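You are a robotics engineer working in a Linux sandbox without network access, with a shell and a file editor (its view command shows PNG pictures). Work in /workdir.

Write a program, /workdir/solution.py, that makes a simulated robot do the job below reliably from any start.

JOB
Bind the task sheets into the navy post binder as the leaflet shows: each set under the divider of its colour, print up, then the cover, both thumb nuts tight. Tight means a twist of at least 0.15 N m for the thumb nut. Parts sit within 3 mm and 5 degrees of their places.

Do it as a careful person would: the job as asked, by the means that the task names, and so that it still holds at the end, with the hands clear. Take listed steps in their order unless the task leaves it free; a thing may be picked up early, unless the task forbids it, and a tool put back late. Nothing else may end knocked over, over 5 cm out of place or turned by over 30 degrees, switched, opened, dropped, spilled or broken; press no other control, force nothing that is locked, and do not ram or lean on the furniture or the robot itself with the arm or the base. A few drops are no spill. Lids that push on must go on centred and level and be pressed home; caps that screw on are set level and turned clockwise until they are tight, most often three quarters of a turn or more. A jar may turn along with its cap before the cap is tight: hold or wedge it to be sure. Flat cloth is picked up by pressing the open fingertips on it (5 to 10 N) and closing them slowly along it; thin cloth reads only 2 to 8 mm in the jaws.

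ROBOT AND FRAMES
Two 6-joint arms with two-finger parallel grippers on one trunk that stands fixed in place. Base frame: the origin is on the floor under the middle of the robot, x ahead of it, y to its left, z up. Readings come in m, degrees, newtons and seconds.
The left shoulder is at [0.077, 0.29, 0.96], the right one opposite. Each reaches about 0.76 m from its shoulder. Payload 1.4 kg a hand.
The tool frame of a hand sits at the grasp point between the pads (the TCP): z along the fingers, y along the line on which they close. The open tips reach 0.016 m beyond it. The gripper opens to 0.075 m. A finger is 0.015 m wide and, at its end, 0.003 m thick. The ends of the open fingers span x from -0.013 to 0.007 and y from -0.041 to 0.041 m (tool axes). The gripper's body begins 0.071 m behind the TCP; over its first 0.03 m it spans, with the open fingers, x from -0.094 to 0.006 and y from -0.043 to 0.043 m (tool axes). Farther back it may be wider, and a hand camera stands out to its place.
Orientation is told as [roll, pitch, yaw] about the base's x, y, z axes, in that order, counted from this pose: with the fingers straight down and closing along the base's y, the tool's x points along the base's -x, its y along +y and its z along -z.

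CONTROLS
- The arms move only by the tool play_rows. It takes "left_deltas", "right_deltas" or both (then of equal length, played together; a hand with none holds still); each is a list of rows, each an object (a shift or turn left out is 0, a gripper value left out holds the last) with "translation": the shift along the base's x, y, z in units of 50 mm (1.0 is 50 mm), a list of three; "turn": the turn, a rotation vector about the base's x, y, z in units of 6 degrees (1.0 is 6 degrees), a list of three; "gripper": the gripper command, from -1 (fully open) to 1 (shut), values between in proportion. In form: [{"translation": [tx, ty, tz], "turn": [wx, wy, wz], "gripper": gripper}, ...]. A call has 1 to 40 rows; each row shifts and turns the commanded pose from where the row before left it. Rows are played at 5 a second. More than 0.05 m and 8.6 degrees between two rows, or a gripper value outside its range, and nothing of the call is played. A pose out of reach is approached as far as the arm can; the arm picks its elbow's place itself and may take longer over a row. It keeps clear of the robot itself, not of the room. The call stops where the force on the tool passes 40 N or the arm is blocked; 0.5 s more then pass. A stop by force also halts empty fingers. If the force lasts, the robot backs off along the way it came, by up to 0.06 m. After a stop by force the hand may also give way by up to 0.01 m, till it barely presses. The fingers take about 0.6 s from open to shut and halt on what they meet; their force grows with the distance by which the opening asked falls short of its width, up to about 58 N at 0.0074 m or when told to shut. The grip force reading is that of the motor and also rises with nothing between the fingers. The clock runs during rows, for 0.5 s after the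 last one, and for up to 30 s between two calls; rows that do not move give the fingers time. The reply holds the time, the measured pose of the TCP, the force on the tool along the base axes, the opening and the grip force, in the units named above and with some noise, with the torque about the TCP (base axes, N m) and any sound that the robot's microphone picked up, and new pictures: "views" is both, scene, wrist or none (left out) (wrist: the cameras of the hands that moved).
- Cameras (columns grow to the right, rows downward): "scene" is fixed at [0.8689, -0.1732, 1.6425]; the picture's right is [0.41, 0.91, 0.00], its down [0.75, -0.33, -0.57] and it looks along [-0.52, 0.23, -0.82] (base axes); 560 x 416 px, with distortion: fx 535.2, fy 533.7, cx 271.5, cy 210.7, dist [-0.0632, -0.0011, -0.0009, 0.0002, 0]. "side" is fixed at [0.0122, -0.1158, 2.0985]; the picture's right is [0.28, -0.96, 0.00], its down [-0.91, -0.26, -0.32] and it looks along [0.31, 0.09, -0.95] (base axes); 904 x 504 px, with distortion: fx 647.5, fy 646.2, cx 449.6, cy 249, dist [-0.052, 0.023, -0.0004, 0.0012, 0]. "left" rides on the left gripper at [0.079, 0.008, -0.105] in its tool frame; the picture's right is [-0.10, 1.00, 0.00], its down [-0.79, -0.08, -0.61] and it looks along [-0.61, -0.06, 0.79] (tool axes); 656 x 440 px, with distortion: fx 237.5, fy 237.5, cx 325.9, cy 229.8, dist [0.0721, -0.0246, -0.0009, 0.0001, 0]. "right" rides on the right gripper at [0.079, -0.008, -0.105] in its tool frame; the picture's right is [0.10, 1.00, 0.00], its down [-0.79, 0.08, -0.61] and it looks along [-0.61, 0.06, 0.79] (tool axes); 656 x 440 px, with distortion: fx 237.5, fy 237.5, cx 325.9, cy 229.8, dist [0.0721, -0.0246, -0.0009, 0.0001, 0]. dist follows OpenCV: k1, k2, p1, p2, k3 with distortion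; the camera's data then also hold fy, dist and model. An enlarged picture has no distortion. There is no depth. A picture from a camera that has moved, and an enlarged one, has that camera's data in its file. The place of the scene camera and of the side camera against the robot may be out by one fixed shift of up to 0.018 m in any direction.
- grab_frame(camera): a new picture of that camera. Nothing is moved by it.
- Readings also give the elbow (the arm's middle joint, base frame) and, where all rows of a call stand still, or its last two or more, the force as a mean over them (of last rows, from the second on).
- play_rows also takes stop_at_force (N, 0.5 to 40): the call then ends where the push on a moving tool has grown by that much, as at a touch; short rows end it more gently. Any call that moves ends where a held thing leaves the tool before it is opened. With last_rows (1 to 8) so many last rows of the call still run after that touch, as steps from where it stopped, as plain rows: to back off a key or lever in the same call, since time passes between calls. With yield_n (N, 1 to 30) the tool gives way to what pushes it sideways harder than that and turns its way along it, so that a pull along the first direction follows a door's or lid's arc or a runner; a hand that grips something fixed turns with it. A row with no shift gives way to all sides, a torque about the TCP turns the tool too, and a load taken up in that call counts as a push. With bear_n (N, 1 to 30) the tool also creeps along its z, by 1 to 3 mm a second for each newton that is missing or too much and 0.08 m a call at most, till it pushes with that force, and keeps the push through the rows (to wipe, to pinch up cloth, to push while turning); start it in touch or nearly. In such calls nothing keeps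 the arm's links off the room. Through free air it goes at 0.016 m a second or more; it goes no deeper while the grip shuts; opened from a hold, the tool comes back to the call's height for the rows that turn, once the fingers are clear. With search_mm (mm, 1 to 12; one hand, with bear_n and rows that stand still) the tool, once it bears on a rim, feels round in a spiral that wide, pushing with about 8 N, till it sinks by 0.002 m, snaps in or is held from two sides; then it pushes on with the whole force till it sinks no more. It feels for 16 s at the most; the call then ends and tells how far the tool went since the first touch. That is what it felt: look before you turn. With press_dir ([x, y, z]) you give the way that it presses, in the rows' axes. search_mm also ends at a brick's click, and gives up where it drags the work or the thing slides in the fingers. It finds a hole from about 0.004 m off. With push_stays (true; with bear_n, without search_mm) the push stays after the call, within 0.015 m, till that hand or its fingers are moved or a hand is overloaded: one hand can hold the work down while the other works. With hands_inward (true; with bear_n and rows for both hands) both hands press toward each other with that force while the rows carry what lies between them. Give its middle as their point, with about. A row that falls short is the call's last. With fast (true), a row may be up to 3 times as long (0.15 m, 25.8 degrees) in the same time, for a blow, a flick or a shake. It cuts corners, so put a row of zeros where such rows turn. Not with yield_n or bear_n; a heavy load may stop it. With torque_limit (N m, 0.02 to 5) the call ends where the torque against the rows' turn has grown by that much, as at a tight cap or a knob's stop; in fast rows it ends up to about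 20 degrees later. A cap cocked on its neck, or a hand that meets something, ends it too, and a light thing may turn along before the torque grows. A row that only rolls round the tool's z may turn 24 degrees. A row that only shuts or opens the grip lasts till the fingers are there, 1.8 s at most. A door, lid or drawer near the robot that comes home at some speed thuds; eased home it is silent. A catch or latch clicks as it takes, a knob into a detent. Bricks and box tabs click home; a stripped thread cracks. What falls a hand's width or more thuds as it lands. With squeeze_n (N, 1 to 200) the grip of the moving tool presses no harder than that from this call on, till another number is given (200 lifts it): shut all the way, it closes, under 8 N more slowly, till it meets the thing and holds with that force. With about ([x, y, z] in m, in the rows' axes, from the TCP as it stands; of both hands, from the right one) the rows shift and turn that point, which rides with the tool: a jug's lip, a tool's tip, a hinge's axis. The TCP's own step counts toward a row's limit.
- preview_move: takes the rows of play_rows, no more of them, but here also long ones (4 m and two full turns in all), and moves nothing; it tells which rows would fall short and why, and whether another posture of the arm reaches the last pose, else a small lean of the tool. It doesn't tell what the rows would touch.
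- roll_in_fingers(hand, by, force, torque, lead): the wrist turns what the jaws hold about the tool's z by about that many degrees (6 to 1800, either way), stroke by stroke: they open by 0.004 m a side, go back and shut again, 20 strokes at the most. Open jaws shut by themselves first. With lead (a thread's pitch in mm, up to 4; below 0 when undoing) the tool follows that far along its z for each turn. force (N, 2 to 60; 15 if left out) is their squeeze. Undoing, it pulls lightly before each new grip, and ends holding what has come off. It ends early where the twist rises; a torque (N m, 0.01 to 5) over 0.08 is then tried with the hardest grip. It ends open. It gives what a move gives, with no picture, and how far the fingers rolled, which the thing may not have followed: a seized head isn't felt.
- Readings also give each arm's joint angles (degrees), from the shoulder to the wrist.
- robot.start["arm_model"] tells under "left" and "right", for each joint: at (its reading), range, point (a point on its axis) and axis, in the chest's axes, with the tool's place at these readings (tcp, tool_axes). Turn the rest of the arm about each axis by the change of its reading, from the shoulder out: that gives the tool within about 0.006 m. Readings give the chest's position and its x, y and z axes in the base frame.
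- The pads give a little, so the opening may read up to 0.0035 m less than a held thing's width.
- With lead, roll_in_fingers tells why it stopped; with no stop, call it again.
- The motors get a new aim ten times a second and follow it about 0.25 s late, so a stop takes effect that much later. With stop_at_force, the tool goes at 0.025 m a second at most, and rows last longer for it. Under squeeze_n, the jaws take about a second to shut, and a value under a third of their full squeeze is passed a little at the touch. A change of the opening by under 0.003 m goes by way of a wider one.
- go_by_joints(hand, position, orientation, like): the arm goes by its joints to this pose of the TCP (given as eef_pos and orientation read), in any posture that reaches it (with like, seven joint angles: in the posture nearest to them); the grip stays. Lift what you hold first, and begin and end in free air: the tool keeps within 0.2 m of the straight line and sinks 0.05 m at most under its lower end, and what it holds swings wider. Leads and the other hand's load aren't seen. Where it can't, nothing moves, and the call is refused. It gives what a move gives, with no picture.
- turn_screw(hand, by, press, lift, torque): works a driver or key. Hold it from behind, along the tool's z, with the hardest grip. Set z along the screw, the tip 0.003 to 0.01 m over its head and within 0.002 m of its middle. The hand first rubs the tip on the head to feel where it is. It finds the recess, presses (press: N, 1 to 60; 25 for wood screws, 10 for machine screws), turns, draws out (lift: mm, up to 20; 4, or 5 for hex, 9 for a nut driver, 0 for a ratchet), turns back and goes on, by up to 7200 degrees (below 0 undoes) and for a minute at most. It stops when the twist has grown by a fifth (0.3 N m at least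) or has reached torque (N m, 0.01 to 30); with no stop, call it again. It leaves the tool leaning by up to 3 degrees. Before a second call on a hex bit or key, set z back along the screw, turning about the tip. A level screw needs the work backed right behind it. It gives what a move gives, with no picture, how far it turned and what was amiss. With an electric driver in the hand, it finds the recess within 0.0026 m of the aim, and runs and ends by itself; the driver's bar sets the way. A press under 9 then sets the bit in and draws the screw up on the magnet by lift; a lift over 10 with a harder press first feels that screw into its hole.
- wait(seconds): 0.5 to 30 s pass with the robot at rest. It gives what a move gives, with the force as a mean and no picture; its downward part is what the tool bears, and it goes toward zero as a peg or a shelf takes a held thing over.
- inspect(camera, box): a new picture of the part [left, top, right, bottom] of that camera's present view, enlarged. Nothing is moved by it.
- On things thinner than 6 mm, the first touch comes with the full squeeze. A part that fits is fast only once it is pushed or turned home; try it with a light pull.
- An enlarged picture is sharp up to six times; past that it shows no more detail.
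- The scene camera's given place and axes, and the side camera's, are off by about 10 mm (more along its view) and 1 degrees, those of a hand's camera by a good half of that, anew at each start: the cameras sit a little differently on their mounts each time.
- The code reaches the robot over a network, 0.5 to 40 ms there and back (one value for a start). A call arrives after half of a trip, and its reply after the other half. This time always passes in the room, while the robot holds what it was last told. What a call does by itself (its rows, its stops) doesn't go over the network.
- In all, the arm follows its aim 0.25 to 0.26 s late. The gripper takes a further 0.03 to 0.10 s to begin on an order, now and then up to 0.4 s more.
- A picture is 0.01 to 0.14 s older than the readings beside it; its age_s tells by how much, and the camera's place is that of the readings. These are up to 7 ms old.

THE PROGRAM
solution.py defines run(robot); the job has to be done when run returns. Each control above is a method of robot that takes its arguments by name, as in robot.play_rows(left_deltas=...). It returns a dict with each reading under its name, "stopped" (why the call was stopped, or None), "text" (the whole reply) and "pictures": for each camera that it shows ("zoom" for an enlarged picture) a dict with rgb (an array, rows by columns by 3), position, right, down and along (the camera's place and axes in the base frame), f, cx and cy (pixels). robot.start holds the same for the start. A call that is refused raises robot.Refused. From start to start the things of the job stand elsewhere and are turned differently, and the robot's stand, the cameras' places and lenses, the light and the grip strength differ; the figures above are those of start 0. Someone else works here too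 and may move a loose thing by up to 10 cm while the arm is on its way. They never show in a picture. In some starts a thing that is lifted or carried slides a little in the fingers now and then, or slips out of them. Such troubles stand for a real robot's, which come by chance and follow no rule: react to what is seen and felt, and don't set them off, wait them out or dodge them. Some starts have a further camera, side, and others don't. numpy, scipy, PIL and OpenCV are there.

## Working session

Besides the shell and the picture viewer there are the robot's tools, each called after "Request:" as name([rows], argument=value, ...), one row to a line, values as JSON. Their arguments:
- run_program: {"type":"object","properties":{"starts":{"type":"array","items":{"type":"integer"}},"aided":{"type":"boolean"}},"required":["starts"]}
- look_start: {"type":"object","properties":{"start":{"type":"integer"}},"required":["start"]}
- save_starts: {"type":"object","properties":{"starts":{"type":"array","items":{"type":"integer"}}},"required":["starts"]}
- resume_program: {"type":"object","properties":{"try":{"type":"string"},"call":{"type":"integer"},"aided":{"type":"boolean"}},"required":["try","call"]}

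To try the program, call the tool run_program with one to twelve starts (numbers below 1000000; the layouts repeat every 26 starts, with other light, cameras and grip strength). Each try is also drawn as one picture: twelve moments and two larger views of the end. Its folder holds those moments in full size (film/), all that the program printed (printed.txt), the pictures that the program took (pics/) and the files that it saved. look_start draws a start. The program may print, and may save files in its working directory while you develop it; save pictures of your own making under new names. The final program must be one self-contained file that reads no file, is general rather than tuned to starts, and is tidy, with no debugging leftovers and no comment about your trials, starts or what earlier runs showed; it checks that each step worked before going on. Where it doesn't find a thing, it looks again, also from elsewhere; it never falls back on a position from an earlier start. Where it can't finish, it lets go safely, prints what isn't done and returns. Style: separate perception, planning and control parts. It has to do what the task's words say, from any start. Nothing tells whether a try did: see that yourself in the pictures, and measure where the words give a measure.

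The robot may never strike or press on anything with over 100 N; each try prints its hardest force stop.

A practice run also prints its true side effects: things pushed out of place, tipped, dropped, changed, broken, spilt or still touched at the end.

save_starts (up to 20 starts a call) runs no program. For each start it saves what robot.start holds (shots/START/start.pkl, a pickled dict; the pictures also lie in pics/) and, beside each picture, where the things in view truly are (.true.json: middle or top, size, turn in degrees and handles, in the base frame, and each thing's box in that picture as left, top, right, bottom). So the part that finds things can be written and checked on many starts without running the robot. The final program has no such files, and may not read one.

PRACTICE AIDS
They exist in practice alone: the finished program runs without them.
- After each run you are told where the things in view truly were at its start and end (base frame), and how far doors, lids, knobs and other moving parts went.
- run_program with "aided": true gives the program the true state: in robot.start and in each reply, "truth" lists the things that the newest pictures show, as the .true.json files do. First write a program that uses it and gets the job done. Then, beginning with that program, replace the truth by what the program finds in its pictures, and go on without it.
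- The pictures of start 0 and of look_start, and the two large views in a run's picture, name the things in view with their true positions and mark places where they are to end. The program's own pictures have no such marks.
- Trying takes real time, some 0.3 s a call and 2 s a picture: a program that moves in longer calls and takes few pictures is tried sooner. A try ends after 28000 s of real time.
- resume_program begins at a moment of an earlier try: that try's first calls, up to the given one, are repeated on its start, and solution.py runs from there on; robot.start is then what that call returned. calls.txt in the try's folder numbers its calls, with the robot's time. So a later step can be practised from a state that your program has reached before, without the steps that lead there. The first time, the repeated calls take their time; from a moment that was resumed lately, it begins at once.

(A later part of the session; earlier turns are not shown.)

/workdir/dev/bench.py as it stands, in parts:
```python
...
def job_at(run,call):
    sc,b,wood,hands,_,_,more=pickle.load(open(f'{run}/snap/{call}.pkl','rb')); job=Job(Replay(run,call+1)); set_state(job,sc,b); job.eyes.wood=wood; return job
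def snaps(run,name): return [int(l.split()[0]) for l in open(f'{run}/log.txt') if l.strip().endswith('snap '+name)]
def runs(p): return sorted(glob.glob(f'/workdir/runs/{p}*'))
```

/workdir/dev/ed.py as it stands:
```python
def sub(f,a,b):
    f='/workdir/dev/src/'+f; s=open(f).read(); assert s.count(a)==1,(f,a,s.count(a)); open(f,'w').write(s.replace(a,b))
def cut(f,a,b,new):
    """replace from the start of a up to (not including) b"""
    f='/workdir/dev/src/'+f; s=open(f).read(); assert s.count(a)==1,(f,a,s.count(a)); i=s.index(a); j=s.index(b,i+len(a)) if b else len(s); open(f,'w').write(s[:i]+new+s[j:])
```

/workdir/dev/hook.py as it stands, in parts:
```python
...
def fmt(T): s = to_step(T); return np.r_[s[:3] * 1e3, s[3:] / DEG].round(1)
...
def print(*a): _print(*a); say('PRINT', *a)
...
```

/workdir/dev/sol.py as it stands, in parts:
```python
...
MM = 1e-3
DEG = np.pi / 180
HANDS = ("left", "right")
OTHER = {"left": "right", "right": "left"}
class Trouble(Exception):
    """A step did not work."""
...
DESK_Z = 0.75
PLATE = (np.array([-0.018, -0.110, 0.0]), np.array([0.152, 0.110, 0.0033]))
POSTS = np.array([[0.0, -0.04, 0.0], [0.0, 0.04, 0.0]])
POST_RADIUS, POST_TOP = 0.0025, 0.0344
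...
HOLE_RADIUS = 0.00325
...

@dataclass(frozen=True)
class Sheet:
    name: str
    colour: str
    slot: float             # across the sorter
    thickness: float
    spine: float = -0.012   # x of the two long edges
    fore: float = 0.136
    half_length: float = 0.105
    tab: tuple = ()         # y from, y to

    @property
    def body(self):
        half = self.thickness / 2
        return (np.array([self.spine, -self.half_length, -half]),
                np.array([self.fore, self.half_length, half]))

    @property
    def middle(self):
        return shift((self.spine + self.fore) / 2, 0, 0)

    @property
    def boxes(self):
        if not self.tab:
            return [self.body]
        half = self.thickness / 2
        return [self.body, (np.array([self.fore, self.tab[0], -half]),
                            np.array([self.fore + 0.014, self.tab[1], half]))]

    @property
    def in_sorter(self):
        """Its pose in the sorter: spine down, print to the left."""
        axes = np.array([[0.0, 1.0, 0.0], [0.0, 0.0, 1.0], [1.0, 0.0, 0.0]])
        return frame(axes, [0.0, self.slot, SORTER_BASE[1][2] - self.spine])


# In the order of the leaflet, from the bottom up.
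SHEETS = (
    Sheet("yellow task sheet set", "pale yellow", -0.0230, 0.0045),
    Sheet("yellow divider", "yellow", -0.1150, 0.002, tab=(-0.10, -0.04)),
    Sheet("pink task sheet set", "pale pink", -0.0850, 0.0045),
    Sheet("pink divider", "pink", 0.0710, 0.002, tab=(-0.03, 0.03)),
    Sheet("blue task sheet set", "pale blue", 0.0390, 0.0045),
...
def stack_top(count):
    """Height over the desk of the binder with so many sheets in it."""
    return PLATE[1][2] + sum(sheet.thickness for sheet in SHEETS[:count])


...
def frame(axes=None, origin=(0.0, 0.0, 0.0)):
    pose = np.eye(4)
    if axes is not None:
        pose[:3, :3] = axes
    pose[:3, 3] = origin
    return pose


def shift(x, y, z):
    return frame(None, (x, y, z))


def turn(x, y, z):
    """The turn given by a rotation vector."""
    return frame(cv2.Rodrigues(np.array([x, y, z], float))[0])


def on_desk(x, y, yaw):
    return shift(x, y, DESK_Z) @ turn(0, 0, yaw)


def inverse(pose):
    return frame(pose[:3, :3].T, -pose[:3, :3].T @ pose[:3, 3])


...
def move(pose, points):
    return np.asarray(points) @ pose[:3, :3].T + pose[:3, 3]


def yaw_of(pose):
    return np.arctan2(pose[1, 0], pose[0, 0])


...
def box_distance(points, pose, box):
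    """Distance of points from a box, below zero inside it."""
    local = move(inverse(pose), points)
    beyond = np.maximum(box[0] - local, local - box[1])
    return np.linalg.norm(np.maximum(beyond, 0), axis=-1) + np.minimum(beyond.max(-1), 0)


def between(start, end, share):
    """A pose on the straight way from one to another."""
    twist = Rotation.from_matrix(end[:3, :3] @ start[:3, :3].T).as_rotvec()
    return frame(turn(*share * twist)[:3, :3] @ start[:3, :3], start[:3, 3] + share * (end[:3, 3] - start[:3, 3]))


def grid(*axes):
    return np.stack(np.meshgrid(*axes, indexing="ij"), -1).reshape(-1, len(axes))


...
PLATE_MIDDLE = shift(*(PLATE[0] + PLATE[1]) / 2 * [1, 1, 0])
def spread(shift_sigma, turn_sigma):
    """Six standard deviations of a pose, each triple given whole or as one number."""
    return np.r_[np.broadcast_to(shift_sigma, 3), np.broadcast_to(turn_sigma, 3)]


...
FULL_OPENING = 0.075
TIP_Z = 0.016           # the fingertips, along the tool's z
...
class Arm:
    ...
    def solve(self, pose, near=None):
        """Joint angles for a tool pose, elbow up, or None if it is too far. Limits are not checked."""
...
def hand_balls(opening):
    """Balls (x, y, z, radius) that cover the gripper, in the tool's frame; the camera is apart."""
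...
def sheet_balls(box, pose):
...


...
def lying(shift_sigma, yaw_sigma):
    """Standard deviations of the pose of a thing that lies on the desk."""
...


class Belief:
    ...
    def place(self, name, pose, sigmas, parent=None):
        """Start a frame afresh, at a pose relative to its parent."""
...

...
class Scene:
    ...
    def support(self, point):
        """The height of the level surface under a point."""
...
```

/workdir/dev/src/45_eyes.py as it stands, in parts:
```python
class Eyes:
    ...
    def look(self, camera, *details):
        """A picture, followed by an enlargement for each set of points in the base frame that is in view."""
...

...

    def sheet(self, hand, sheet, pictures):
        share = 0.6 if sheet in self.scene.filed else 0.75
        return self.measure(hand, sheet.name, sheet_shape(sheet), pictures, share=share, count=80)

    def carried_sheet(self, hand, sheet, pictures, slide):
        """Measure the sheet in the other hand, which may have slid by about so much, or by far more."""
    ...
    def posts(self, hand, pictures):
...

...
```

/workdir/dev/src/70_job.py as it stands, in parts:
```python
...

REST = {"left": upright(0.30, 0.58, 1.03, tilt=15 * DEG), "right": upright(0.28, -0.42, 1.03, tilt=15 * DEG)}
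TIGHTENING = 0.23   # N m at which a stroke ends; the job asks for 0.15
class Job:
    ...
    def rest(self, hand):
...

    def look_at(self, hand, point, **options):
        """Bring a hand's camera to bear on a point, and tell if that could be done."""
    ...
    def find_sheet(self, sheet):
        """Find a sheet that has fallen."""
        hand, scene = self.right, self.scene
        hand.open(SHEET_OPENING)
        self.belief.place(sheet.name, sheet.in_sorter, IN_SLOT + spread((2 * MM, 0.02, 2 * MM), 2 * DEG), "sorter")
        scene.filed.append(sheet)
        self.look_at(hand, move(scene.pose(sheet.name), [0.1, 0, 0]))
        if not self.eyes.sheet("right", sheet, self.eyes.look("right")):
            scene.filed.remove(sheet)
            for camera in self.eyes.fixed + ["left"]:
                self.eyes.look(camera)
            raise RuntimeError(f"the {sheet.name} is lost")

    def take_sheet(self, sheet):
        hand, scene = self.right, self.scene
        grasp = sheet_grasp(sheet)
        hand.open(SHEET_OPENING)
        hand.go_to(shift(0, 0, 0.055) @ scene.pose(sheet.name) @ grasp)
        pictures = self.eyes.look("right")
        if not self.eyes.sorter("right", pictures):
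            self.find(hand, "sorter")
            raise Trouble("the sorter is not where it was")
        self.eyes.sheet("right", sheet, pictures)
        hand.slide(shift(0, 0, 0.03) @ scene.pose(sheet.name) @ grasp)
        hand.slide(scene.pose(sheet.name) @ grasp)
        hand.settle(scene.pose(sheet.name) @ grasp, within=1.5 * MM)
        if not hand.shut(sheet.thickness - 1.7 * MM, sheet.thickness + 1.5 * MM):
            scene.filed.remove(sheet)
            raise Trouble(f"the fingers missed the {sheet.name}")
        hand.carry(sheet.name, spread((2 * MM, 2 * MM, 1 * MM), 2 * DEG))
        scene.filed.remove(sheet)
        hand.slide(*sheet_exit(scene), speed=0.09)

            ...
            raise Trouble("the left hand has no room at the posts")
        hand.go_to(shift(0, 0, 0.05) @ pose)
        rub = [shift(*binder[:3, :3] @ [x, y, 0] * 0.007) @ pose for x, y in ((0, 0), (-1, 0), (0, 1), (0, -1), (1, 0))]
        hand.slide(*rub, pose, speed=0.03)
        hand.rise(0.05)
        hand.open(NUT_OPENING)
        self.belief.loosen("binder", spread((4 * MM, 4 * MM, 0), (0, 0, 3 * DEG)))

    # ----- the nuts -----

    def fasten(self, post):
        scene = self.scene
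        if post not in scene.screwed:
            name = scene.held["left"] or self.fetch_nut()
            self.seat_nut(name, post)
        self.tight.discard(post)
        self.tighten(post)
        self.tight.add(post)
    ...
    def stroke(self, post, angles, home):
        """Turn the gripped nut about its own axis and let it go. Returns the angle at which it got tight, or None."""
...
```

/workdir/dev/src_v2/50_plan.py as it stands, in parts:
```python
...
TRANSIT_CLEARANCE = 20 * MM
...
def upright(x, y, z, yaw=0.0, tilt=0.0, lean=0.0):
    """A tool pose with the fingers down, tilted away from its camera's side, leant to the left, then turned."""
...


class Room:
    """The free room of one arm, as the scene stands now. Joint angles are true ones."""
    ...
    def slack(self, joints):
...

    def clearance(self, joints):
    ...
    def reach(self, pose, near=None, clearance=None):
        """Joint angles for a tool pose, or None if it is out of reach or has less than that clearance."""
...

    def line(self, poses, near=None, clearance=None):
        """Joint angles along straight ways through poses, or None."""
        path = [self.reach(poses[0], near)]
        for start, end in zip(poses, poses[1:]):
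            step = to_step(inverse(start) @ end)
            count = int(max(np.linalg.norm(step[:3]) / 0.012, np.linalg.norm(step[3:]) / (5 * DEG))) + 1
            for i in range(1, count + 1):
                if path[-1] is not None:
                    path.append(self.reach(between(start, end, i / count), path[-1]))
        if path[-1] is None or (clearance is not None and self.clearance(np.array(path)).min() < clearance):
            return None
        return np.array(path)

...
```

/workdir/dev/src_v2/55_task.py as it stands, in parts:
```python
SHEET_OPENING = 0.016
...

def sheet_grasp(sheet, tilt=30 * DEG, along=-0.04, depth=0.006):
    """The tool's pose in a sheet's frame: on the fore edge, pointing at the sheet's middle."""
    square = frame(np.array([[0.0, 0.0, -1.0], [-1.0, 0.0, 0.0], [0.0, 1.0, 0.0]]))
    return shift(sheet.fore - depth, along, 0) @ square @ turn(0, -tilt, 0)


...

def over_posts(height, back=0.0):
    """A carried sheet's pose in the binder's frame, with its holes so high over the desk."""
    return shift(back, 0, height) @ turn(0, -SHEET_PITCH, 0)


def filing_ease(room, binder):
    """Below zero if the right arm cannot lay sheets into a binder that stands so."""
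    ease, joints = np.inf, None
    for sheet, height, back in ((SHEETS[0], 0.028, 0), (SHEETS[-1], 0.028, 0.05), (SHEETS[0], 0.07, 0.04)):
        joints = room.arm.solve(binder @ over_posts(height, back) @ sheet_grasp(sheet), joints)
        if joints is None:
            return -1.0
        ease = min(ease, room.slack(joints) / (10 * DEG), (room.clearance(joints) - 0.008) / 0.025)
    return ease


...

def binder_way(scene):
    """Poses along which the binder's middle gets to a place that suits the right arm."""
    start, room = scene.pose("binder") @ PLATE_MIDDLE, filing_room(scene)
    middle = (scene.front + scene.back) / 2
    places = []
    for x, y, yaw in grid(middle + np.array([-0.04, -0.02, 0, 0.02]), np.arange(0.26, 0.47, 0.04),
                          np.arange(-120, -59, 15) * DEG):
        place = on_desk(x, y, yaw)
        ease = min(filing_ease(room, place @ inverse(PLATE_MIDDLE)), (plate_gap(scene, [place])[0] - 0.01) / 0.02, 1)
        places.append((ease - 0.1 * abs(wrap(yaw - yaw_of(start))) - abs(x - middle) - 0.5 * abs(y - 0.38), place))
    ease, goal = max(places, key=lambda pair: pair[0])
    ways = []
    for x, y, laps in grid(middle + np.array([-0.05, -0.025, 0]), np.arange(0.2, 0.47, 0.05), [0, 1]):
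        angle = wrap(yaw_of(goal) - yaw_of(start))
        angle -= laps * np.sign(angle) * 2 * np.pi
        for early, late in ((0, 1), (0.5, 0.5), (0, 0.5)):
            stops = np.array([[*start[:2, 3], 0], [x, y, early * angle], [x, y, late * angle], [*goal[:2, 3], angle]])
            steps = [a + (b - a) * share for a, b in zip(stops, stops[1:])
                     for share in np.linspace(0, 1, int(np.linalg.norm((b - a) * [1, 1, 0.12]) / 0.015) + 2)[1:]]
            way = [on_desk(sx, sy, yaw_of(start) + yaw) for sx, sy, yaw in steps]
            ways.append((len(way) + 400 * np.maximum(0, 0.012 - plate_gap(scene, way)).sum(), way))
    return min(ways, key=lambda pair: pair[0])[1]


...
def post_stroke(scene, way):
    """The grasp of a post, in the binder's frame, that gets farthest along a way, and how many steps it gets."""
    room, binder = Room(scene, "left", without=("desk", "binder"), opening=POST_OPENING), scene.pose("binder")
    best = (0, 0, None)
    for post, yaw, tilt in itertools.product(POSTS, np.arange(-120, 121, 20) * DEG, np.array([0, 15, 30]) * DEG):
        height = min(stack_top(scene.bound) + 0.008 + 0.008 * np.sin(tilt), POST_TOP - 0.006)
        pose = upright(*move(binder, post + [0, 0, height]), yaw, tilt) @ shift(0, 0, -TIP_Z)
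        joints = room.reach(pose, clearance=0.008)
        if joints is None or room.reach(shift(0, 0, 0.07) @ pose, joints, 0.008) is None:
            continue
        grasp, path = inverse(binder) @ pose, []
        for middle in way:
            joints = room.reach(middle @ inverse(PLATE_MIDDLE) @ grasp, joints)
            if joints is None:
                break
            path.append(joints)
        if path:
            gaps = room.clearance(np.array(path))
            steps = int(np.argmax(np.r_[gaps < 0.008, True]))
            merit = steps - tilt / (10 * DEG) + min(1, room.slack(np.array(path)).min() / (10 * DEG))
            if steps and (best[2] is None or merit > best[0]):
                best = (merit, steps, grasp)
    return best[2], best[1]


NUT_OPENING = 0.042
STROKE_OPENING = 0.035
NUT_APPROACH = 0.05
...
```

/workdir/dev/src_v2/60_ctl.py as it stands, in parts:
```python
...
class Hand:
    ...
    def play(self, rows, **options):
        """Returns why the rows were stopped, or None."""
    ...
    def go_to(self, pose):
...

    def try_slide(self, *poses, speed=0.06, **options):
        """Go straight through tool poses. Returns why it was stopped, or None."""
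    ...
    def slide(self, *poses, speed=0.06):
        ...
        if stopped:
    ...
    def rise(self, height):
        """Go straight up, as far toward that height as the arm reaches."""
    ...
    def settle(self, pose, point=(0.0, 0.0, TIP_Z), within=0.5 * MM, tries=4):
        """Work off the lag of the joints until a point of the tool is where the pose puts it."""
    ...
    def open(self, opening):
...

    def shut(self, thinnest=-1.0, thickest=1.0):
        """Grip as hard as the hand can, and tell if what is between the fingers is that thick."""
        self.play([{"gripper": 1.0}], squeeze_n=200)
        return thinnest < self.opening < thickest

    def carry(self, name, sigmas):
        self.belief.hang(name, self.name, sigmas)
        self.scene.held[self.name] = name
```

```bash
cd /workdir && sed -n 1,75p runs/020_start112/log.txt | cut -c1-150
```

```text
   0    0.0  > survey
   2    0.0   m1 left left: True 0.96 0.96 240 d [-4.2  4.8  6.1 -0.  -0.2 -0.4]
   4    0.0   m2 right right: True 0.95 0.93 240 d [-5.  -1.2  6.4  0.8 -0.5 -0.2]
   4    0.0   > find left sorter
   4    0.0    > find_sorter left
   5    0.0     m3 left sorter: True 0.91 0.89 1854 d [ 8.3  6.1  6.2 -2.6  0.3  1.3]
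   5    0.0     = True 
   5    0.0   > find left binder
   5    0.0    > find_binder left
   6    0.0     m4 left binder: True 1.00 1.00 277 d [-3.  -0.6  1.4 -0.3 -0.1 -2.2]
   7    0.0     m5 left binder: True 1.00 1.00 277 d [ 3.5  4.4  0.4  0.1  0.1 -2.1]
   8    0.0     m6 left binder: True 0.93 0.91 401 d [-0.5  0.4  0.9 -0.   0.3  0. ]
   8    0.0     = True 
   8    0.0   > look_at left [0.451, 0.236, 0.75]
   9    7.0    = True 
  11    7.0   m7 left binder: True 0.92 0.91 518 d [-3.7  4.9  0.3  0.9 -0.7 -0.1]
  11    7.0   m8 left sorter: True 0.90 0.86 915 d [ 1.1 -0.4 -0.2  0.1  0.1  0.3]
  11    7.0   > desk left pic
  11    7.0    = (0.31, 0.63) 
  13    7.0   found thumb nut 1 [444.4 -38.4 762.7] tilt 26
  13    7.0   > look_at left [0.456, 0.23, 0.75]
  14   13.8    = True 
  16   13.8   m9 left binder: True 0.96 0.95 521 d [ 0.6  0.8 -2.3 -0.1 -0.2 -0.1]
  16   13.8   m10 left sorter: False 1.00 1.00 50 d [-2.6 -1.4  2.7 -0.4  0.  -0.4]
  16   13.8   > desk left pic
  16   13.8    = (0.31, 0.625) 
  17   13.8   found thumb nut 2 [574.2   5.  755. ] tilt 1
  19   13.8   m11 left left: True 0.97 0.97 234 d [ 0.1  0.1 -0.2  0.   0.   0.1]
  19   13.8   > look_at right [0.466, -0.196, 0.85]
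  20   19.1    = True 
  21   19.1   m12 right sorter: True 0.81 0.79 2281 d [-0.1 -7.9 -8.8  0.2  2.  -4.8]
  21   19.1   > look_at right [0.47, -0.192, 0.85]
  22   22.4    = True 
  23   22.4   m13 right sorter: True 0.85 0.81 1987 d [-0.3  1.4 -0.8 -0.2  0.1 -0.1]
  25   22.4   m14 right right: True 0.93 0.93 235 d [-0.  -0.   0.1 -0.1  0.1 -0.1]
  25   22.4  snap bind_sheet
  25   22.4  > bind_sheet yellow task sheet set
  25   22.4   > watch_posts
  25   22.4    > turn_binder
  29   36.4     m15 left binder: True 0.96 0.96 297 d [ 1.5  0.5 -3.  -0.2 -0.   0. ]
  31   38.1     m16 left binder: True 0.97 0.97 282 d [0.  0.  0.  0.  0.2 0.1]
  32   39.8     > shut 0.002 0.007
  33   40.7      = True left 4.3
  36   48.0     > look_at left [0.447, 0.38, 0.75]
  37   50.0      = True 
  38   50.0     m17 left binder: True 0.98 0.98 330 d [ 0.6  2.1 -0.4 -0.3  0.3 -0.1]
  38   50.0    > look_at left [0.472, 0.421, 0.78]
  39   51.7     = True 
  41   51.7    m18 left binder: True 0.98 0.97 478 d [-1.6 -0.2  1.8  0.   0.3  0.1]
  41   51.7   > take_sheet yellow task sheet set
  44   56.0    m19 right sorter: True 0.77 0.73 1624 d [-1.   0.4  0.8  0.2  0.4  0.2]
  44   56.0    m20 right yellow task sheet set: True 0.94 0.94 246 d [-0.1  0.   0.4 -0.1  0.3  0. ]
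  47   60.5    > shut 0.003 0.006
  48   61.4     = True right 4.0
  49   66.8   > watch_posts
  49   66.8   > present_sheet yellow task sheet set
  52   73.9    m21 left yellow task sheet set: True 0.95 0.95 507 d [-3.7  4.9 -7.1  0.9 -0.4  2.2]
  52   73.9    m22 left binder: True 0.97 0.96 370 d [-0.1 -0.1 -0.2 -0.  -0.   0. ]
  52   73.9   > thread yellow task sheet set
  55   77.2    m23 left yellow task sheet set: True 0.97 0.97 495 d [ 0.2  0.8 -2.8  0.  -0.3  0.1]
  55   77.2    holes [[0.5, -2.4, 12.4], [-0.8, -2.4, 12.6]] F [-3.9, -7.4, 2.5]
  56   78.2    holes [[-0.5, -0.9, 10.7], [-1.0, -0.9, 11.0]] F [-2.4, -6.8, 2.4]
  57   79.0    holes [[0.0, -0.4, 8.4], [0.1, -0.4, 8.2]] F [-3.7, -9.6, 3.7]
  58   79.7    holes [[0.1, 0.4, 7.0], [0.3, 0.4, 6.9]] F [-3.2, -6.8, 2.2]
  59   80.4    holes [[0.2, 0.4, 3.6], [0.4, 0.4, 3.4]] F [-3.4, -6.1, 3.2]
  60   81.1    holes [[0.3, -0.4, 0.7], [0.5, -0.4, 0.5]] F [-2.8, -6.6, 2.6]
  61   81.8    holes [[1.1, 0.5, -2.1], [1.2, 0.5, -1.9]] F [-3.2, -6.7, 4.5]
  62   82.6    holes [[-0.0, 0.1, -4.2], [0.0, 0.1, -4.1]] F [-3.6, -7.8, 4.2]
  63   83.3    holes [[0.3, 0.3, -5.5], [0.4, 0.3, -5.5]] F [-1.6, -2.1, 0.5]
  65   83.3    m24 left yellow task sheet set: True 0.99 0.99 424 d [-0.  -1.2 -1.8 -0.1  0.2  0.1]
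  65   83.3    holes [[0.6, -0.9, -7.2], [0.6, -0.9, -7.3]] F [-1.6, -2.1, 0.5]
  65   83.3   > release_sheet yellow task sheet set
  68   90.4   > flatten yellow task sheet set
  68   90.4    > watch_posts
  70   90.4    m25 left yellow task sheet set: True 1.00 1.00 326 d [ 2.1 -2.1  1.8 -0.7  0.8  0.3]
```

```bash
cd /workdir && export OMP_NUM_THREADS=1 OPENBLAS_NUM_THREADS=1 && cp -r dev/src dev/src_v3 && cat dev/ed.py && cat > dev/t.py <<'E'
import sys; sys.path.insert(0,'/workdir/dev')
from ed import *
cut('55_task.py','def sheet_grasp(','def over_posts','''def edge_grasp(sheet, hand, along, tilt, rolled=False, depth=0.006):
    """A tool's pose in a sheet's frame: the right hand's on the fore edge, the left hand's on the spine."""
    edge = shift(sheet.fore, 0, 0) if hand == "right" else shift(sheet.spine, 0, 0) @ turn(0, 0, np.pi)
    square = frame(np.array([[0.0, 0.0, -1.0], [-1.0, 0.0, 0.0], [0.0, 1.0, 0.0]]))
    return edge @ shift(-depth, along, 0) @ square @ turn(0, -tilt, 0) @ turn(0, 0, np.pi * rolled)


def edge_grasps(sheet, hand, depth=0.006):
    places = ((-0.04, 30), (0.0, 0), (0.04, -30), (0.0, 30), (0.0, -30), (-0.06, 45), (0.06, -45))
    return [edge_grasp(sheet, hand, along, tilt * DEG, rolled, depth) for along, tilt in places for rolled in (False, True)]


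def filing_grasp(sheet):
    return edge_grasps(sheet, "right")[0]


def sheet_exit(scene, hand):
    """Tool poses that take a sheet that has just been gripped up to where it is free of the sorter."""
    room, tool, sorter = Room(scene, hand, alone=True), scene.pose(hand), scene.pose("sorter")
    first = shift(0, 0, 0.04) @ tool
    ways = grid([0.05, 0.08, 0.12, 0.16, 0.18, 0.2], [0.0, 0.03, 0.06, 0.09], np.array([0, -10, -20, 10]) * DEG)
    for up, back, swing in sorted(ways, key=lambda way: way[0] + way[1] + 0.15 * abs(way[2])):
        end = shift(*tool[:3, 3] + [0, 0, up] - back * sorter[:3, 0]) @ turn(*swing * sorter[:3, 1]) @ frame(tool[:3, :3])
        joints = room.reach(end, room.here, TRANSIT_CLEARANCE)
        if joints is None:
            continue
        load = move(end, room.load[:, :3]) + np.array([0.03, 0.06, 0.09])[:, None, None] * sorter[:3, 1]
        if (min(box_distance(load, *solid).min() for solid in room.solids) > TRANSIT_CLEARANCE
                and room.line([first, end], room.here) is not None):
            return first, end
    return (first,)


''')
sub('55_task.py','sheet_grasp(sheet), joints)','filing_grasp(sheet), joints)')
sub('55_task.py','''NUT_OPENING = 0.042
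''','''@dataclass
class Pick:
    """How a hand takes a fallen sheet by an edge. The poses are the tool's, in the sheet's frame."""
    hand: str
    grasp: np.ndarray
    opening: float
    beside: np.ndarray
    under: np.ndarray      # the lower finger is under the edge
    raised: np.ndarray     # the sheet has been hinged up to the slope of the fingers


def hook(sheet, hand, grasp, dip):
    """A pick with the fingers sloping against the sheet by an angle: above zero from the side of its print."""
    near, far, out = (sheet.fore, sheet.spine, 1) if hand == "right" else (sheet.spine, sheet.fore, -1)
    hinge = shift(far, 0, 0) @ turn(0, -out * dip, 0) @ shift(-far, 0, 0)
    opening, edge = SHEET_OPENING + 0.03 * abs(np.sin(dip)), np.array([near, 0, 0])
    lift = np.sign(dip) * ((opening - sheet.thickness) / 2 - 0.004) * hinge[:3, 2]
    under = shift(*edge - move(hinge, edge) + lift) @ hinge @ grasp
    return Pick(hand, grasp, opening, shift(out * 0.05, 0, 0) @ under, under, hinge @ grasp)


def edge_pick(scene, sheet):
    """The best pick of a fallen sheet, or None if no finger fits under its long edges."""
    pose, picks = scene.pose(sheet.name), []
    for hand, depth, dip in itertools.product(HANDS, (0.006, -0.002), np.array([0, 12, 24, 36]) * DEG):
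        room = Room(scene, hand, without=[sheet.name], alone=True)
        for index, grasp in enumerate(edge_grasps(sheet, hand, depth)):
            pick = hook(sheet, hand, grasp, dip * np.sign(pose[2, 2]))
            room.opening = pick.opening
            if room.hand_clearance(pose @ pick.under) < 1.5 * MM:
                continue
            path = room.visit([pose @ pick.beside, pose @ pick.under, shift(0, 0, 0.04) @ pose @ pick.raised])
            if path is not None and (gaps := room.clearance(path)).min() > 1.5 * MM:
                ease = min(room.slack(path).min() / (8 * DEG), gaps[1] / 0.006, gaps[[0, 2]].min() / 0.012, 1)
                picks.append((ease + 60 * depth - dip - 0.03 * index + 0.5 * (hand == "right" and index == 0), pick))
    return max(picks, key=lambda pair: pair[0])[1] if picks else None


PINCH_CORNER = 0.005     # x of the fingertips' square corner, in the tool's frame
PINCH_SQUEEZE = 15       # N; a harder grip rides up out of the hole
SPINE_HEIGHT = 0.047


def face_up(pose):
    """The frame of a lying sheet, turned over about its x if the print is down."""
    return pose if pose[2, 2] > 0 else pose @ turn(np.pi, 0, 0)


def pinch_width(sheet):
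    return sheet.half_length - POSTS[1, 1] - HOLE_RADIUS


def hole_pinch(sheet, post, way):
    """A tool's pose on a lying sheet: one fingertip's corner at the top of a hole, the other past the short edge."""
    side = np.sign(POSTS[post, 1])
    lean = turn(-side * (sheet.thickness - 1.5 * MM) / 2 / pinch_width(sheet), 0, 0)
    return (shift(*POSTS[post] + [0, 0, sheet.thickness / 2]) @ lean @ upright(0, 0, 0, (1 - way) * np.pi / 2, 35 * DEG)
            @ shift(-PINCH_CORNER, side * way * (pinch_width(sheet) / 2 + 0.005), -TIP_Z))


def prop_way(scene, sheet):
    """Poses along which a lying sheet is drawn, with its spine raised, until that overhangs the posts."""
    binder = scene.pose("binder")
    start = inverse(binder) @ face_up(scene.pose(sheet.name)) @ sheet.middle
    turning = max(start[0, 3], PLATE[1][0] + 0.13) if abs(yaw_of(start)) > 50 * DEG else start[0, 3]
    goal = sheet.middle[0, 3] - sheet.spine - 0.04
    stops = np.array([[*start[:2, 3], yaw_of(start)], [turning, 0, yaw_of(start)], [turning, 0, 0], [goal, 0, 0]])
    if abs(yaw_of(start)) <= 50 * DEG:
        stops = np.array([stops[0], [(turning + goal) / 2, 0, 0], stops[-1]])
    raised = inverse(sheet.middle) @ shift(0, 0, SPINE_HEIGHT) @ turn(0, 12 * DEG, 0)
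    return [binder @ shift(x, y, 0) @ turn(0, 0, yaw) @ raised for x, y, yaw in [stops[0], *desk_steps(stops)]]


def pinch_stroke(scene, sheet, way):
    """The hole pinch that gets farthest along a way, and how many steps it gets."""
    room = Room(scene, "left", without=("desk", "binder", sheet.name), opening=FULL_OPENING, alone=True)
    lies, strokes = face_up(scene.pose(sheet.name)), []
    for post, side in itertools.product((0, 1), (1, -1)):
        grasp = hole_pinch(sheet, post, side)
        steps, ease = room.extent([lies @ grasp] + [pose @ grasp for pose in way], 0.006)
        if steps > 2:
            strokes.append((steps + ease, grasp, steps - 1))
    return max(strokes, key=lambda stroke: stroke[0])[1:] if strokes else (None, 0)


HANDOVER_OPENING = 0.034


def meeting(scene, sheet, giver):
    """A pose in the air at which a carried sheet can change hands, and the grasp of the hand that takes it."""
    taker, held, best = OTHER[giver], scene.pose(giver, sheet.name), (0, None, None)
    giving = Room(scene, giver, alone=True)
    taking = Room(scene, taker, opening=HANDOVER_OPENING, alone=True)
    grasps = [filing_grasp(sheet)] if taker == "right" else edge_grasps(sheet, "left")[:6]
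    places = grid([0.34, 0.4], [0.2, 0.1, 0.0], [0.92, 1.0, 1.06], np.array([-90, -70, -110]) * DEG, [0, np.pi])
    for x, y, z, yaw, roll in places:
        pose = shift(x, y, z) @ turn(0, 0, yaw) @ turn(roll, 0, 0) @ inverse(sheet.middle)
        cost = z - DESK_Z + abs(y - 0.2)
        given = min(1.0, giving.ease([pose @ held, pose @ held @ shift(0, 0, -0.05)]))
        for grasp in grasps if given - cost > best[0] else ():
            ease = min(given, taking.ease([pose @ grasp, pose @ grasp @ shift(0, 0, -0.07)]))
            if ease - cost > best[0]:
                best = (ease - cost, pose, grasp)
    if best[1] is None:
        raise Trouble(f"there is no place to hand the {sheet.name} over")
    return best[1:]


NUT_OPENING = 0.042
''')
cut('55_task.py','''            steps = [a + (b - a) * share''','''            ways.append((len(way)''','''            way = [on_desk(sx, sy, yaw_of(start) + yaw) for sx, sy, yaw in desk_steps(stops)]
''')
sub('55_task.py','''def binder_way(scene):''','''def desk_steps(stops):
    """Short steps (x, y, yaw) from stop to stop."""
    return [a + (b - a) * share for a, b in zip(stops, stops[1:])
            for share in np.linspace(0, 1, int(np.linalg.norm((b - a) * [1, 1, 0.12]) / 0.015) + 2)[1:]]


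def binder_way(scene):''')
cut('55_task.py','''        grasp, path = inverse(binder) @ pose, []''','''@dataclass
class Pick''','''        grasp = inverse(binder) @ pose
        steps, ease = room.extent([middle @ inverse(PLATE_MIDDLE) @ grasp for middle in way], 0.008, joints)
        if steps:
            strokes.append((steps + ease - tilt / (10 * DEG), grasp, steps))
    return max(strokes, key=lambda stroke: stroke[0])[1:] if strokes else (None, 0)


''')
sub('55_task.py','''    best = (0, 0, None)
    for post, yaw''','''    strokes = []
    for post, yaw''')
sub('50_plan.py','''    def line(self''','''    def hand_clearance(self, pose):
        balls = hand_balls(self.opening)
        return min((box_distance(move(pose, balls[:, :3]), *solid) - balls[:, 3]).min() for solid in self.solids)

    def visit(self, poses, near=None, partly=False):
        """Joint angles for poses that lie near each other; None, or those of the first ones, if one is out of reach."""
        path = []
        for pose in poses:
            near = self.reach(pose, near)
            if near is None:
                return np.array(path) if partly else None
            path.append(near)
        return np.array(path)

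    def ease(self, poses):
        """From 1 up if the arm is at ease at all these poses in the air, below zero if one cannot be had."""
        path = self.visit(poses)
        if path is None:
            return -1.0
        return min(self.slack(path).min() / (12 * DEG), (self.clearance(path).min() - 0.015) / 0.025)

    def extent(self, poses, clearance, near=None):
        """How many of a run of poses the arm gets through, and from 0 to 1 how far it keeps from its limits."""
        path = self.visit(poses, near, partly=True)
        count = int(np.argmax(np.r_[self.clearance(path) < clearance, True])) if len(path) else 0
        return count, min(1.0, self.slack(path[:count]).min() / (10 * DEG)) if count else 0.0

    def line(self''')
cut('60_ctl.py','    def shut(self','    def carry','''    def shut(self, thinnest=-1.0, thickest=1.0, squeeze=200):
        """Grip, as hard as the hand can unless told otherwise, and tell if what is between the fingers is that thick."""
        self.play([{"gripper": 1.0}], squeeze_n=squeeze)
        return thinnest < self.opening < thickest

''')
sub('70_job.py','grasp = sheet_grasp(sheet)','grasp = filing_grasp(sheet)')
sub('70_job.py','sheet_exit(scene), speed','sheet_exit(scene, "right"), speed')
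sub('70_job.py','''    # ----- the nuts -----
''','''    # ----- a sheet that has slid or fallen -----

    def prop_sheet(self, sheet):
        """Pinch a sheet that lies flat between a hole and its short edge, and draw its spine onto the posts' tips."""
        hand, scene, eyes = self.left, self.scene, self.eyes
        grasp, steps = pinch_stroke(scene, sheet, prop_way(scene, sheet))
        if grasp is None:
            raise Trouble(f"the {sheet.name} lies out of reach")

        def tool(height):
            return face_up(scene.pose(sheet.name)) @ shift(0, 0, height) @ grasp

        hole = POSTS[int(grasp[1, 3] > 0)]
        hand.open(pinch_width(sheet) + 0.007)
        hand.go_to(tool(0.04))
        for height in (0.012, 0.003):
            around = move(face_up(scene.pose(sheet.name)), hole + grid([-0.02, 0.02], [-0.02, 0.02], [0, 0.02]))
            if not eyes.sheet("left", sheet, eyes.look("left", around), share=0.5):
                raise Trouble(f"the {sheet.name} is not where it was")
            hand.slide(tool(height))
        hand.settle(tool(0.002), move(inverse(grasp), hole), within=0.4 * MM, tries=6)
        hand.slide(tool(-0.005), speed=0.02)
        if not hand.shut(pinch_width(sheet) - 3 * MM, pinch_width(sheet) + 2 * MM, PINCH_SQUEEZE):
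            raise Trouble(f"the fingertip missed the hole of the {sheet.name}")
        way = prop_way(scene, sheet)
        hand.try_slide(*[pose @ grasp for pose in way[:steps]], speed=0.05)
        holes = (hand.pose @ inverse(grasp))[:3, 3]
        rests = DESK_Z + POST_TOP + 0.006 if steps >= len(way) else scene.support(holes)
        hand.try_slide(shift(0, 0, rests + sheet.thickness - holes[2]) @ hand.pose, speed=0.03)
        hand.open(FULL_OPENING)
        self.belief.place(sheet.name, hand.pose @ inverse(grasp), spread(0.02, 10 * DEG))
        hand.rise(0.04)

    def take_hold(self, hand, sheet, grasp):
        if not hand.shut(sheet.thickness - 1.7 * MM, sheet.thickness + 1.5 * MM):
            raise Trouble(f"the fingers missed the {sheet.name}")
        self.belief.place(sheet.name, inverse(grasp), spread((4 * MM, 4 * MM, 1 * MM), 2 * DEG), hand.name)
        self.scene.held[hand.name] = sheet.name

    def lift_sheet(self, sheet, pick):
        """Get a finger under an edge of a fallen sheet, hinge the sheet up into the jaws and lift it."""
        hand, scene = self.hands[pick.hand], self.scene
        self.rest(self.hands[OTHER[pick.hand]])
        hand.open(pick.opening)
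        hand.go_to(scene.pose(sheet.name) @ pick.beside)
        self.eyes.sheet(hand.name, sheet, self.eyes.look(hand.name), share=0.6)
        lies = scene.pose(sheet.name)
        hand.settle(lies @ between(pick.beside, pick.under, 0.45), within=1 * MM)
        hand.slide(lies @ pick.under, speed=0.04)
        hand.settle(lies @ pick.under, within=1.5 * MM, tries=2)
        hand.shut(squeeze=20)
        scene.fallen = []
        hand.slide(lies @ pick.raised, speed=0.04)
        self.take_hold(hand, sheet, pick.grasp)
        hand.slide(*sheet_exit(scene, hand.name))

    def hand_over(self, sheet, giver):
        scene, taker = self.scene, self.hands[OTHER[giver.name]]
        pose, grasp = meeting(scene, sheet, giver.name)
        self.rest(taker)
        taker.open(HANDOVER_OPENING)
        giver.go_to(pose @ scene.pose(giver.name, sheet.name))
        if self.look_at(taker, (scene.pose(sheet.name) @ sheet.middle)[:3, 3], distance=0.25):
            self.eyes.carried_sheet(taker.name, sheet, self.eyes.look(taker.name), 6 * MM)
        taker.go_to(scene.pose(sheet.name) @ grasp @ shift(0, 0, -0.07))
        taker.slide(scene.pose(sheet.name) @ grasp)
        taker.settle(scene.pose(sheet.name) @ grasp, within=1.5 * MM)
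        self.take_hold(taker, sheet, grasp)
        giver.open(HANDOVER_OPENING)
        giver.slide(giver.pose @ shift(0, 0, -0.05))

    # ----- the nuts -----
''')
sub('45_eyes.py','''    def sheet(self, hand, sheet, pictures):
        share = 0.6 if sheet in self.scene.filed else 0.75
''','''    def sheet(self, hand, sheet, pictures, share=0.75):
''')
sub('70_job.py','self.eyes.sheet("right", sheet, self.eyes.look("right"))','self.eyes.sheet("right", sheet, self.eyes.look("right"), share=0.6)')
sub('70_job.py','self.eyes.sheet("right", sheet, pictures)','self.eyes.sheet("right", sheet, pictures, share=0.6)')
sub('70_job.py','tilt=15 * DEG), "right": upright(0.28, -0.42, 1.03, tilt=15 * DEG)}','tilt=30 * DEG), "right": upright(0.30, -0.44, 1.03, tilt=30 * DEG)}')
sub('70_job.py','upright(0.30, 0.58, 1.03,','upright(0.32, 0.60, 1.03,')
E
python3 dev/t.py && python3 dev/build.py && grep snap runs/024_start100/log.txt && cat > dev/t2.py <<'E'
from bench import *
import time
run='/workdir/runs/024_start100'; n=snaps(run,'flat')[0]
job=job_at(run,n); sc=job.scene; sheet=SHEETS[2]
for h in HANDS: r=Room(sc,h); j=r.reach(REST[h]); print(h,j/DEG,r.slack(j)/DEG,r.clearance(j))
t=time.time(); print(edge_pick(sc,sheet),time.time()-t)
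way=prop_way(sc,sheet); g,steps=pinch_stroke(sc,sheet,way); print(len(way),steps,fmt(g),time.time()-t)
room = Room(sc, "left", without=("desk", "binder", sheet.name), opening=FULL_OPENING, alone=True)
for post,side in itertools.product((0,1),(1,-1)):
    g=hole_pinch(sheet,post,side); print(post,side,''.join('.' if room.reach(p@g) is None else 'o' if room.reach(p@g,clearance=.006) is None else '#' for p in [sc.pose(sheet.name)]+way))
for count in (0,2,6):
    sc.bound=count; H=stack_top(count); a=np.arcsin((POST_TOP-H)/0.108)
    P=sc.pose('binder')@shift(0,0,POST_TOP+.002)@turn(0,a,0)@shift(-.028,0,0)
    for flip in (0,1):
        sc.belief.place(sheet.name,P@turn(np.pi*flip,0,0),spread(.001,.01)); t=time.time(); p=edge_pick(sc,sheet); print(count,flip,p and (p.hand,fmt(p.grasp),p.opening),time.time()-t)
        sc.belief.place(sheet.name,inverse(p.grasp),spread(.001,.01),p.hand); sc.held[p.hand]=sheet.name; t=time.time()
        m=meeting(sc,sheet,p.hand); print('  meet',fmt(m[0]@sheet.middle),time.time()-t); sc.held[p.hand]=None
E
python3 dev/t2.py
```

```text
def sub(f,a,b):
    f='/workdir/dev/src/'+f; s=open(f).read(); assert s.count(a)==1,(f,a,s.count(a)); open(f,'w').write(s.replace(a,b))
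def cut(f,a,b,new):
    """replace from the start of a up to (not including) b"""
    f='/workdir/dev/src/'+f; s=open(f).read(); assert s.count(a)==1,(f,a,s.count(a)); i=s.index(a); j=s.index(b,i+len(a)) if b else len(s); open(f,'w').write(s[:i]+new+s[j:])
 126  243.5  snap flat
left [-54.43  17.43  73.91  70.1   66.   -50.44] 14.905698545538796 0.09295879522067865
right [-35.68 -13.04 106.32  61.6   73.05 -31.89] 24.81892455269273 0.09430643046768986
None 0.20445775985717773
17 12 [ -5.08 -76.25  17.35   0.56 144.99   1.76] 0.22603583335876465
0 1 #############.....
0 -1 ........##########
1 1 ##oooooooooooooooo
1 -1 .......ooooooooooo
0 0 ('left', array([ -6.  , -40.  ,   0.  , -80.93,  46.72, -46.72]), np.float64(0.028202099292274005)) 0.40508246421813965Traceback (most recent call last):
  File "/workdir/dev/t2.py", line 17, in <module>
    m=meeting(sc,sheet,p.hand); print('  meet',fmt(m[0]@sheet.middle),time.time()-t); sc.held[p.hand]=None
  File "/workdir/dev/sol.py", line 1671, in meeting
    raise Trouble(f"there is no place to hand the {sheet.name} over")
sol.Trouble: there is no place to hand the pink task sheet set over
```

```bash
cd /workdir && export OMP_NUM_THREADS=1 OPENBLAS_NUM_THREADS=1 && cat > dev/t3.py <<'E'
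from bench import *
run='/workdir/runs/024_start100'; n=snaps(run,'flat')[0]
job=job_at(run,n); sc=job.scene; sheet=SHEETS[2]; sc.fallen=[]
R=Room(sc,'right',opening=.034,alone=True); L=Room(sc,'left',opening=.034,alone=True)
for z,y in ((.92,.2),(1.0,.1),(1.0,0.0)):
 for roll in (0,180):
  for yaw in (-60,-90,-120):
    pose=shift(.38,y,z)@turn(0,0,yaw*DEG)@turn(roll*DEG,0,0)@inverse(sheet.middle)
    def f(r,g):
        j=r.arm.solve(pose@g); return '   ---   ' if j is None else '%4d/%4d'%(r.slack(j)/DEG,r.clearance(j)*1e3)
    j=R.arm.solve(pose@filing_grasp(sheet))
    print(z,y,roll,yaw,'R',f(R,filing_grasp(sheet)),None if j is None else (j/DEG).round(),'L',*[f(L,g) for g in edge_grasps(sheet,'left')[:6]])
E
python3 dev/t3.py
```

```text
0.92 0.2 0 -60 R   12/ -25 [ 35.  51. 108. -69.  35.  90.] L  -29/  55  -45/  39  -18/  25  -21/  40 -133/ -52  -64/ -11
0.92 0.2 0 -90 R   -2/  15 [ 49.  42. 132. -84.  79.  90.] L  -54/  -2    ---     -28/  55  -44/  39  -15/  18  -22/  35
0.92 0.2 0 -120 R    0/ -11 [ 69.  42. 130. -82. 129.  90.] L    ---       ---     -52/   3    ---     -29/  55  -45/  40
0.92 0.2 180 -60 R    ---    None L  -64/ -11 -133/ -52  -21/  40  -18/  25  -45/  39  -29/  55
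0.92 0.2 180 -90 R  -10/ -24 [ 33.  56.  95. -61.   3. -90.] L  -22/  35  -15/  18  -44/  39  -28/  55    ---     -54/  -2
0.92 0.2 180 -120 R    1/ -11 [ 43.  44. 127. -80.  43. -90.] L  -45/  40  -29/  55    ---     -52/   3    ---       ---   
1.0 0.1 0 -60 R    9/  35 [ 23.  30. 122. -62.  23.  90.] L  -37/  83  -50/  34  -15/  68    1/  87  -19/  68  -20/  68
1.0 0.1 0 -90 R    8/  39 [ 35.  14. 149. -73.  65.  90.] L  -59/  -5    ---     -36/  84  -50/  35  -16/  68    0/  84
1.0 0.1 0 -120 R    7/  66 [ 62.  11. 152. -74. 122.  90.] L    ---       ---     -57/   0    ---     -37/  83  -50/  36
1.0 0.1 180 -60 R    ---    None L  -20/  68  -19/  68    1/  87  -15/  68  -50/  34  -37/  83
1.0 0.1 180 -90 R  -66/ -16 [ 22.  69.  48. 153.   8.  90.] L    0/  84  -16/  68  -50/  35  -36/  84    ---     -59/  -5
1.0 0.1 180 -120 R   11/  43 [ 29.  18. 142. -70.  29. -90.] L  -50/  36  -37/  83    ---     -57/   0    ---       ---   
1.0 0.0 0 -60 R   -5/  28 [  9.  26. 129. -65.   9.  90.] L   -3/  86   -6/  89   -7/  68    3/  88    0/  68   -9/  68
1.0 0.0 0 -90 R    2/  26 [ 16.   7. 159. -76.  46.  90.] L  -59/  -5    ---      -1/  87   -4/  89   -9/  68    1/  85
1.0 0.0 0 -120 R   -9/  39 [ 47.  -5. 171. -76. 107.  90.] L    ---       ---     -58/   1    ---      -3/  87   -6/  89
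1.0 0.0 180 -60 R    ---    None L   -9/  68    0/  68    3/  88   -7/  68   -6/  89   -3/  86
1.0 0.0 180 -90 R  -58/  -5 [  9.  60.  65. 145.  21.  90.] L    1/  85   -9/  68   -4/  89   -1/  87    ---     -59/  -5
1.0 0.0 180 -120 R   -2/  29 [ 11.  13. 150. -73.  11. -90.] L   -6/  89   -3/  87    ---     -58/   1    ---       ---   
```

```bash
cd /workdir && export OMP_NUM_THREADS=1 OPENBLAS_NUM_THREADS=1 && cat > dev/t3.py <<'E'
from bench import *
run='/workdir/runs/024_start100'; n=snaps(run,'flat')[0]
job=job_at(run,n); sc=job.scene; sheet=SHEETS[2]; sc.fallen=[]
sc.belief.place('sorter',on_desk(.42,0.0,0),lying(.001,.01)); sc.back=0.55
R=Room(sc,'right',opening=.034,alone=True); L=Room(sc,'left',opening=.034,alone=True)
G=edge_grasps(sheet,'left'); best=[[] for g in G]; gr=filing_grasp(sheet)
for x,y,z,yaw,pitch,roll in grid([.36,.43],[-.05,.05,.15],[1.0,1.08],[-60,-80,-100],[0,20,40],np.arange(0,360,45)):
    pose=shift(x,y,z)@turn(0,0,yaw*DEG)@turn(0,pitch*DEG,0)@turn(roll*DEG,0,0)@inverse(sheet.middle)
    R.load=sheet_balls(sheet.body,inverse(gr)); e=R.ease([pose@gr,pose@gr@shift(0,0,-.07)])
    if e<0.2: continue
    for i,g in enumerate(G):
        f=min(e,L.ease([pose@g,pose@g@shift(0,0,-.07)]))
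        if f>0: best[i].append((round(f,2),x,y,z,yaw,pitch,roll))
for i,b in enumerate(best): print(i,len(b),[np.array(x).round(2).tolist() for x in sorted(b)[::-1][:3]])
E
time python3 dev/t3.py
```

```text
0 0 []
1 0 []
2 2 [[0.59, 0.36, -0.05, 1.08, -80.0, 0.0, 315.0], [0.51, 0.43, -0.05, 1.08, -80.0, 0.0, 315.0]]
3 0 []
4 11 [[1.16, 0.36, 0.05, 1.08, -80.0, 0.0, 315.0], [0.95, 0.36, 0.15, 1.08, -60.0, 0.0, 315.0], [0.67, 0.36, -0.05, 1.08, -100.0, 0.0, 315.0]]
5 9 [[0.67, 0.36, -0.05, 1.08, -100.0, 0.0, 315.0], [0.64, 0.43, -0.05, 1.08, -100.0, 0.0, 315.0], [0.56, 0.43, 0.05, 1.08, -80.0, 0.0, 315.0]]
6 0 []
7 0 []
8 12 [[1.16, 0.36, 0.05, 1.08, -80.0, 0.0, 315.0], [0.95, 0.36, 0.15, 1.08, -60.0, 0.0, 315.0], [0.67, 0.36, -0.05, 1.08, -100.0, 0.0, 315.0]]
9 10 [[0.83, 0.43, 0.05, 1.08, -80.0, 0.0, 0.0], [0.67, 0.36, -0.05, 1.08, -100.0, 0.0, 315.0], [0.64, 0.43, 0.05, 1.08, -80.0, 0.0, 315.0]]
10 0 []
11 0 []
12 12 [[1.16, 0.36, 0.05, 1.08, -80.0, 0.0, 315.0], [0.95, 0.36, 0.15, 1.08, -60.0, 0.0, 315.0], [0.67, 0.36, -0.05, 1.08, -100.0, 0.0, 315.0]]
13 9 [[0.67, 0.36, -0.05, 1.08, -100.0, 0.0, 315.0], [0.64, 0.43, -0.05, 1.08, -100.0, 0.0, 315.0], [0.55, 0.43, 0.15, 1.08, -80.0, 0.0, 315.0]]
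real	0m2.593s
user	0m2.439s
sys	0m0.116s
```

```bash
cd /workdir && export OMP_NUM_THREADS=1 OPENBLAS_NUM_THREADS=1 && cat > dev/t3.py <<'E'
from bench import *
sheet=SHEETS[2]
for run in runs('020_start11')[:6]:
  n=snaps(run,'bind_sheet'); job=job_at(run,n[min(1,len(n)-1)]); sc=job.scene; B=sc.pose('binder'); print(run[-3:],fmt(B)[[0,1,5]],sc.front)
  for count,skew in ((0,0),(6,0),(0,20)):
    sc.bound=count; a=np.arcsin((POST_TOP-stack_top(count))/0.108)
    P=B@shift(0,0,POST_TOP+.002)@turn(0,a,0)@turn(0,0,skew*DEG)@shift(-.028,0,0)
    for flip in (0,1):
        pose=P@turn(np.pi*flip,0,0); out=[]
        room=Room(sc,'left',alone=True,opening=.028)
        for i in (4,5,12,13):
            g=edge_grasps(sheet,'left')[i]; s=''
            for dip in (0,12,24,36):
                p=hook(sheet,'left',g,dip*DEG*(1-2*flip)); path=room.visit([pose@p.beside,pose@p.under,shift(0,0,.04)@pose@p.raised])
                s+='.' if path is None else 'o' if room.clearance(path).min()<.003 else str(min(9,int(room.slack(path).min()/DEG)))
            out.append(s)
        print('   ',count,skew,flip,out,end='')
    print()
E
time python3 dev/t3.py
```

```text
112 [ 466.84  441.24 -105.31] 0.31000000000000016
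    0 0 0 ['....', '...4', '....', '..69']    0 0 1 ['....', '....', '....', '....']
    6 0 0 ['....', '....', '....', '...9']    6 0 1 ['....', '....', '....', '....']
    0 20 0 ['....', '.499', '....', '..79']    0 20 1 ['....', '....', '....', '....']
113 [ 457.76  442.66 -105.73] 0.27500000000000013
    0 0 0 ['....', '...2', '....', '..29']    0 0 1 ['....', '....', '....', '....']
    6 0 0 ['....', '....', '....', '...6']    6 0 1 ['....', '....', '....', '....']
    0 20 0 ['....', '.099', '....', '.189']    0 20 1 ['....', '....', '....', '....']
114 [ 500.08  398.21 -112.13] 0.3350000000000002
    0 0 0 ['....', '....', '....', '...9']    0 0 1 ['....', '....', '....', '....']
    6 0 0 ['....', '....', '....', '...2']    6 0 1 ['....', '....', '....', '....']
    0 20 0 ['....', '..99', '....', '.199']    0 20 1 ['....', '....', '....', '....']
115 [464.45 437.89 -86.18] 0.3250000000000002
    0 0 0 ['....', '.599', '....', '.499']    0 0 1 ['....', '....', '....', '....']
    6 0 0 ['....', '..89', '....', '..59']    6 0 1 ['....', '....', '....', '....']
    0 20 0 ['....', '.599', '....', '.699']    0 20 1 ['....', '....', '....', '....']
116 [ 475.16  440.59 -108.12] 0.3200000000000002
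    0 0 0 ['....', '....', '....', '...9']    0 0 1 ['....', '....', '....', '....']
    6 0 0 ['....', '....', '....', '...0']    6 0 1 ['....', '....', '....', '....']
    0 20 0 ['....', '..99', '....', '..69']    0 20 1 ['....', '....', '....', '....']
117 [ 437.91  476.11 -105.54] 0.28000000000000014
    0 0 0 ['....', '....', '..0.', '...9']    0 0 1 ['....', '....', '....', '....']
    6 0 0 ['....', '....', '....', '....']    6 0 1 ['....', '....', '....', '....']
    0 20 0 ['....', '..99', '....', '.189']    0 20 1 ['....', '....', '....', '....']
real	0m2.566s
user	0m2.493s
sys	0m0.052s
```

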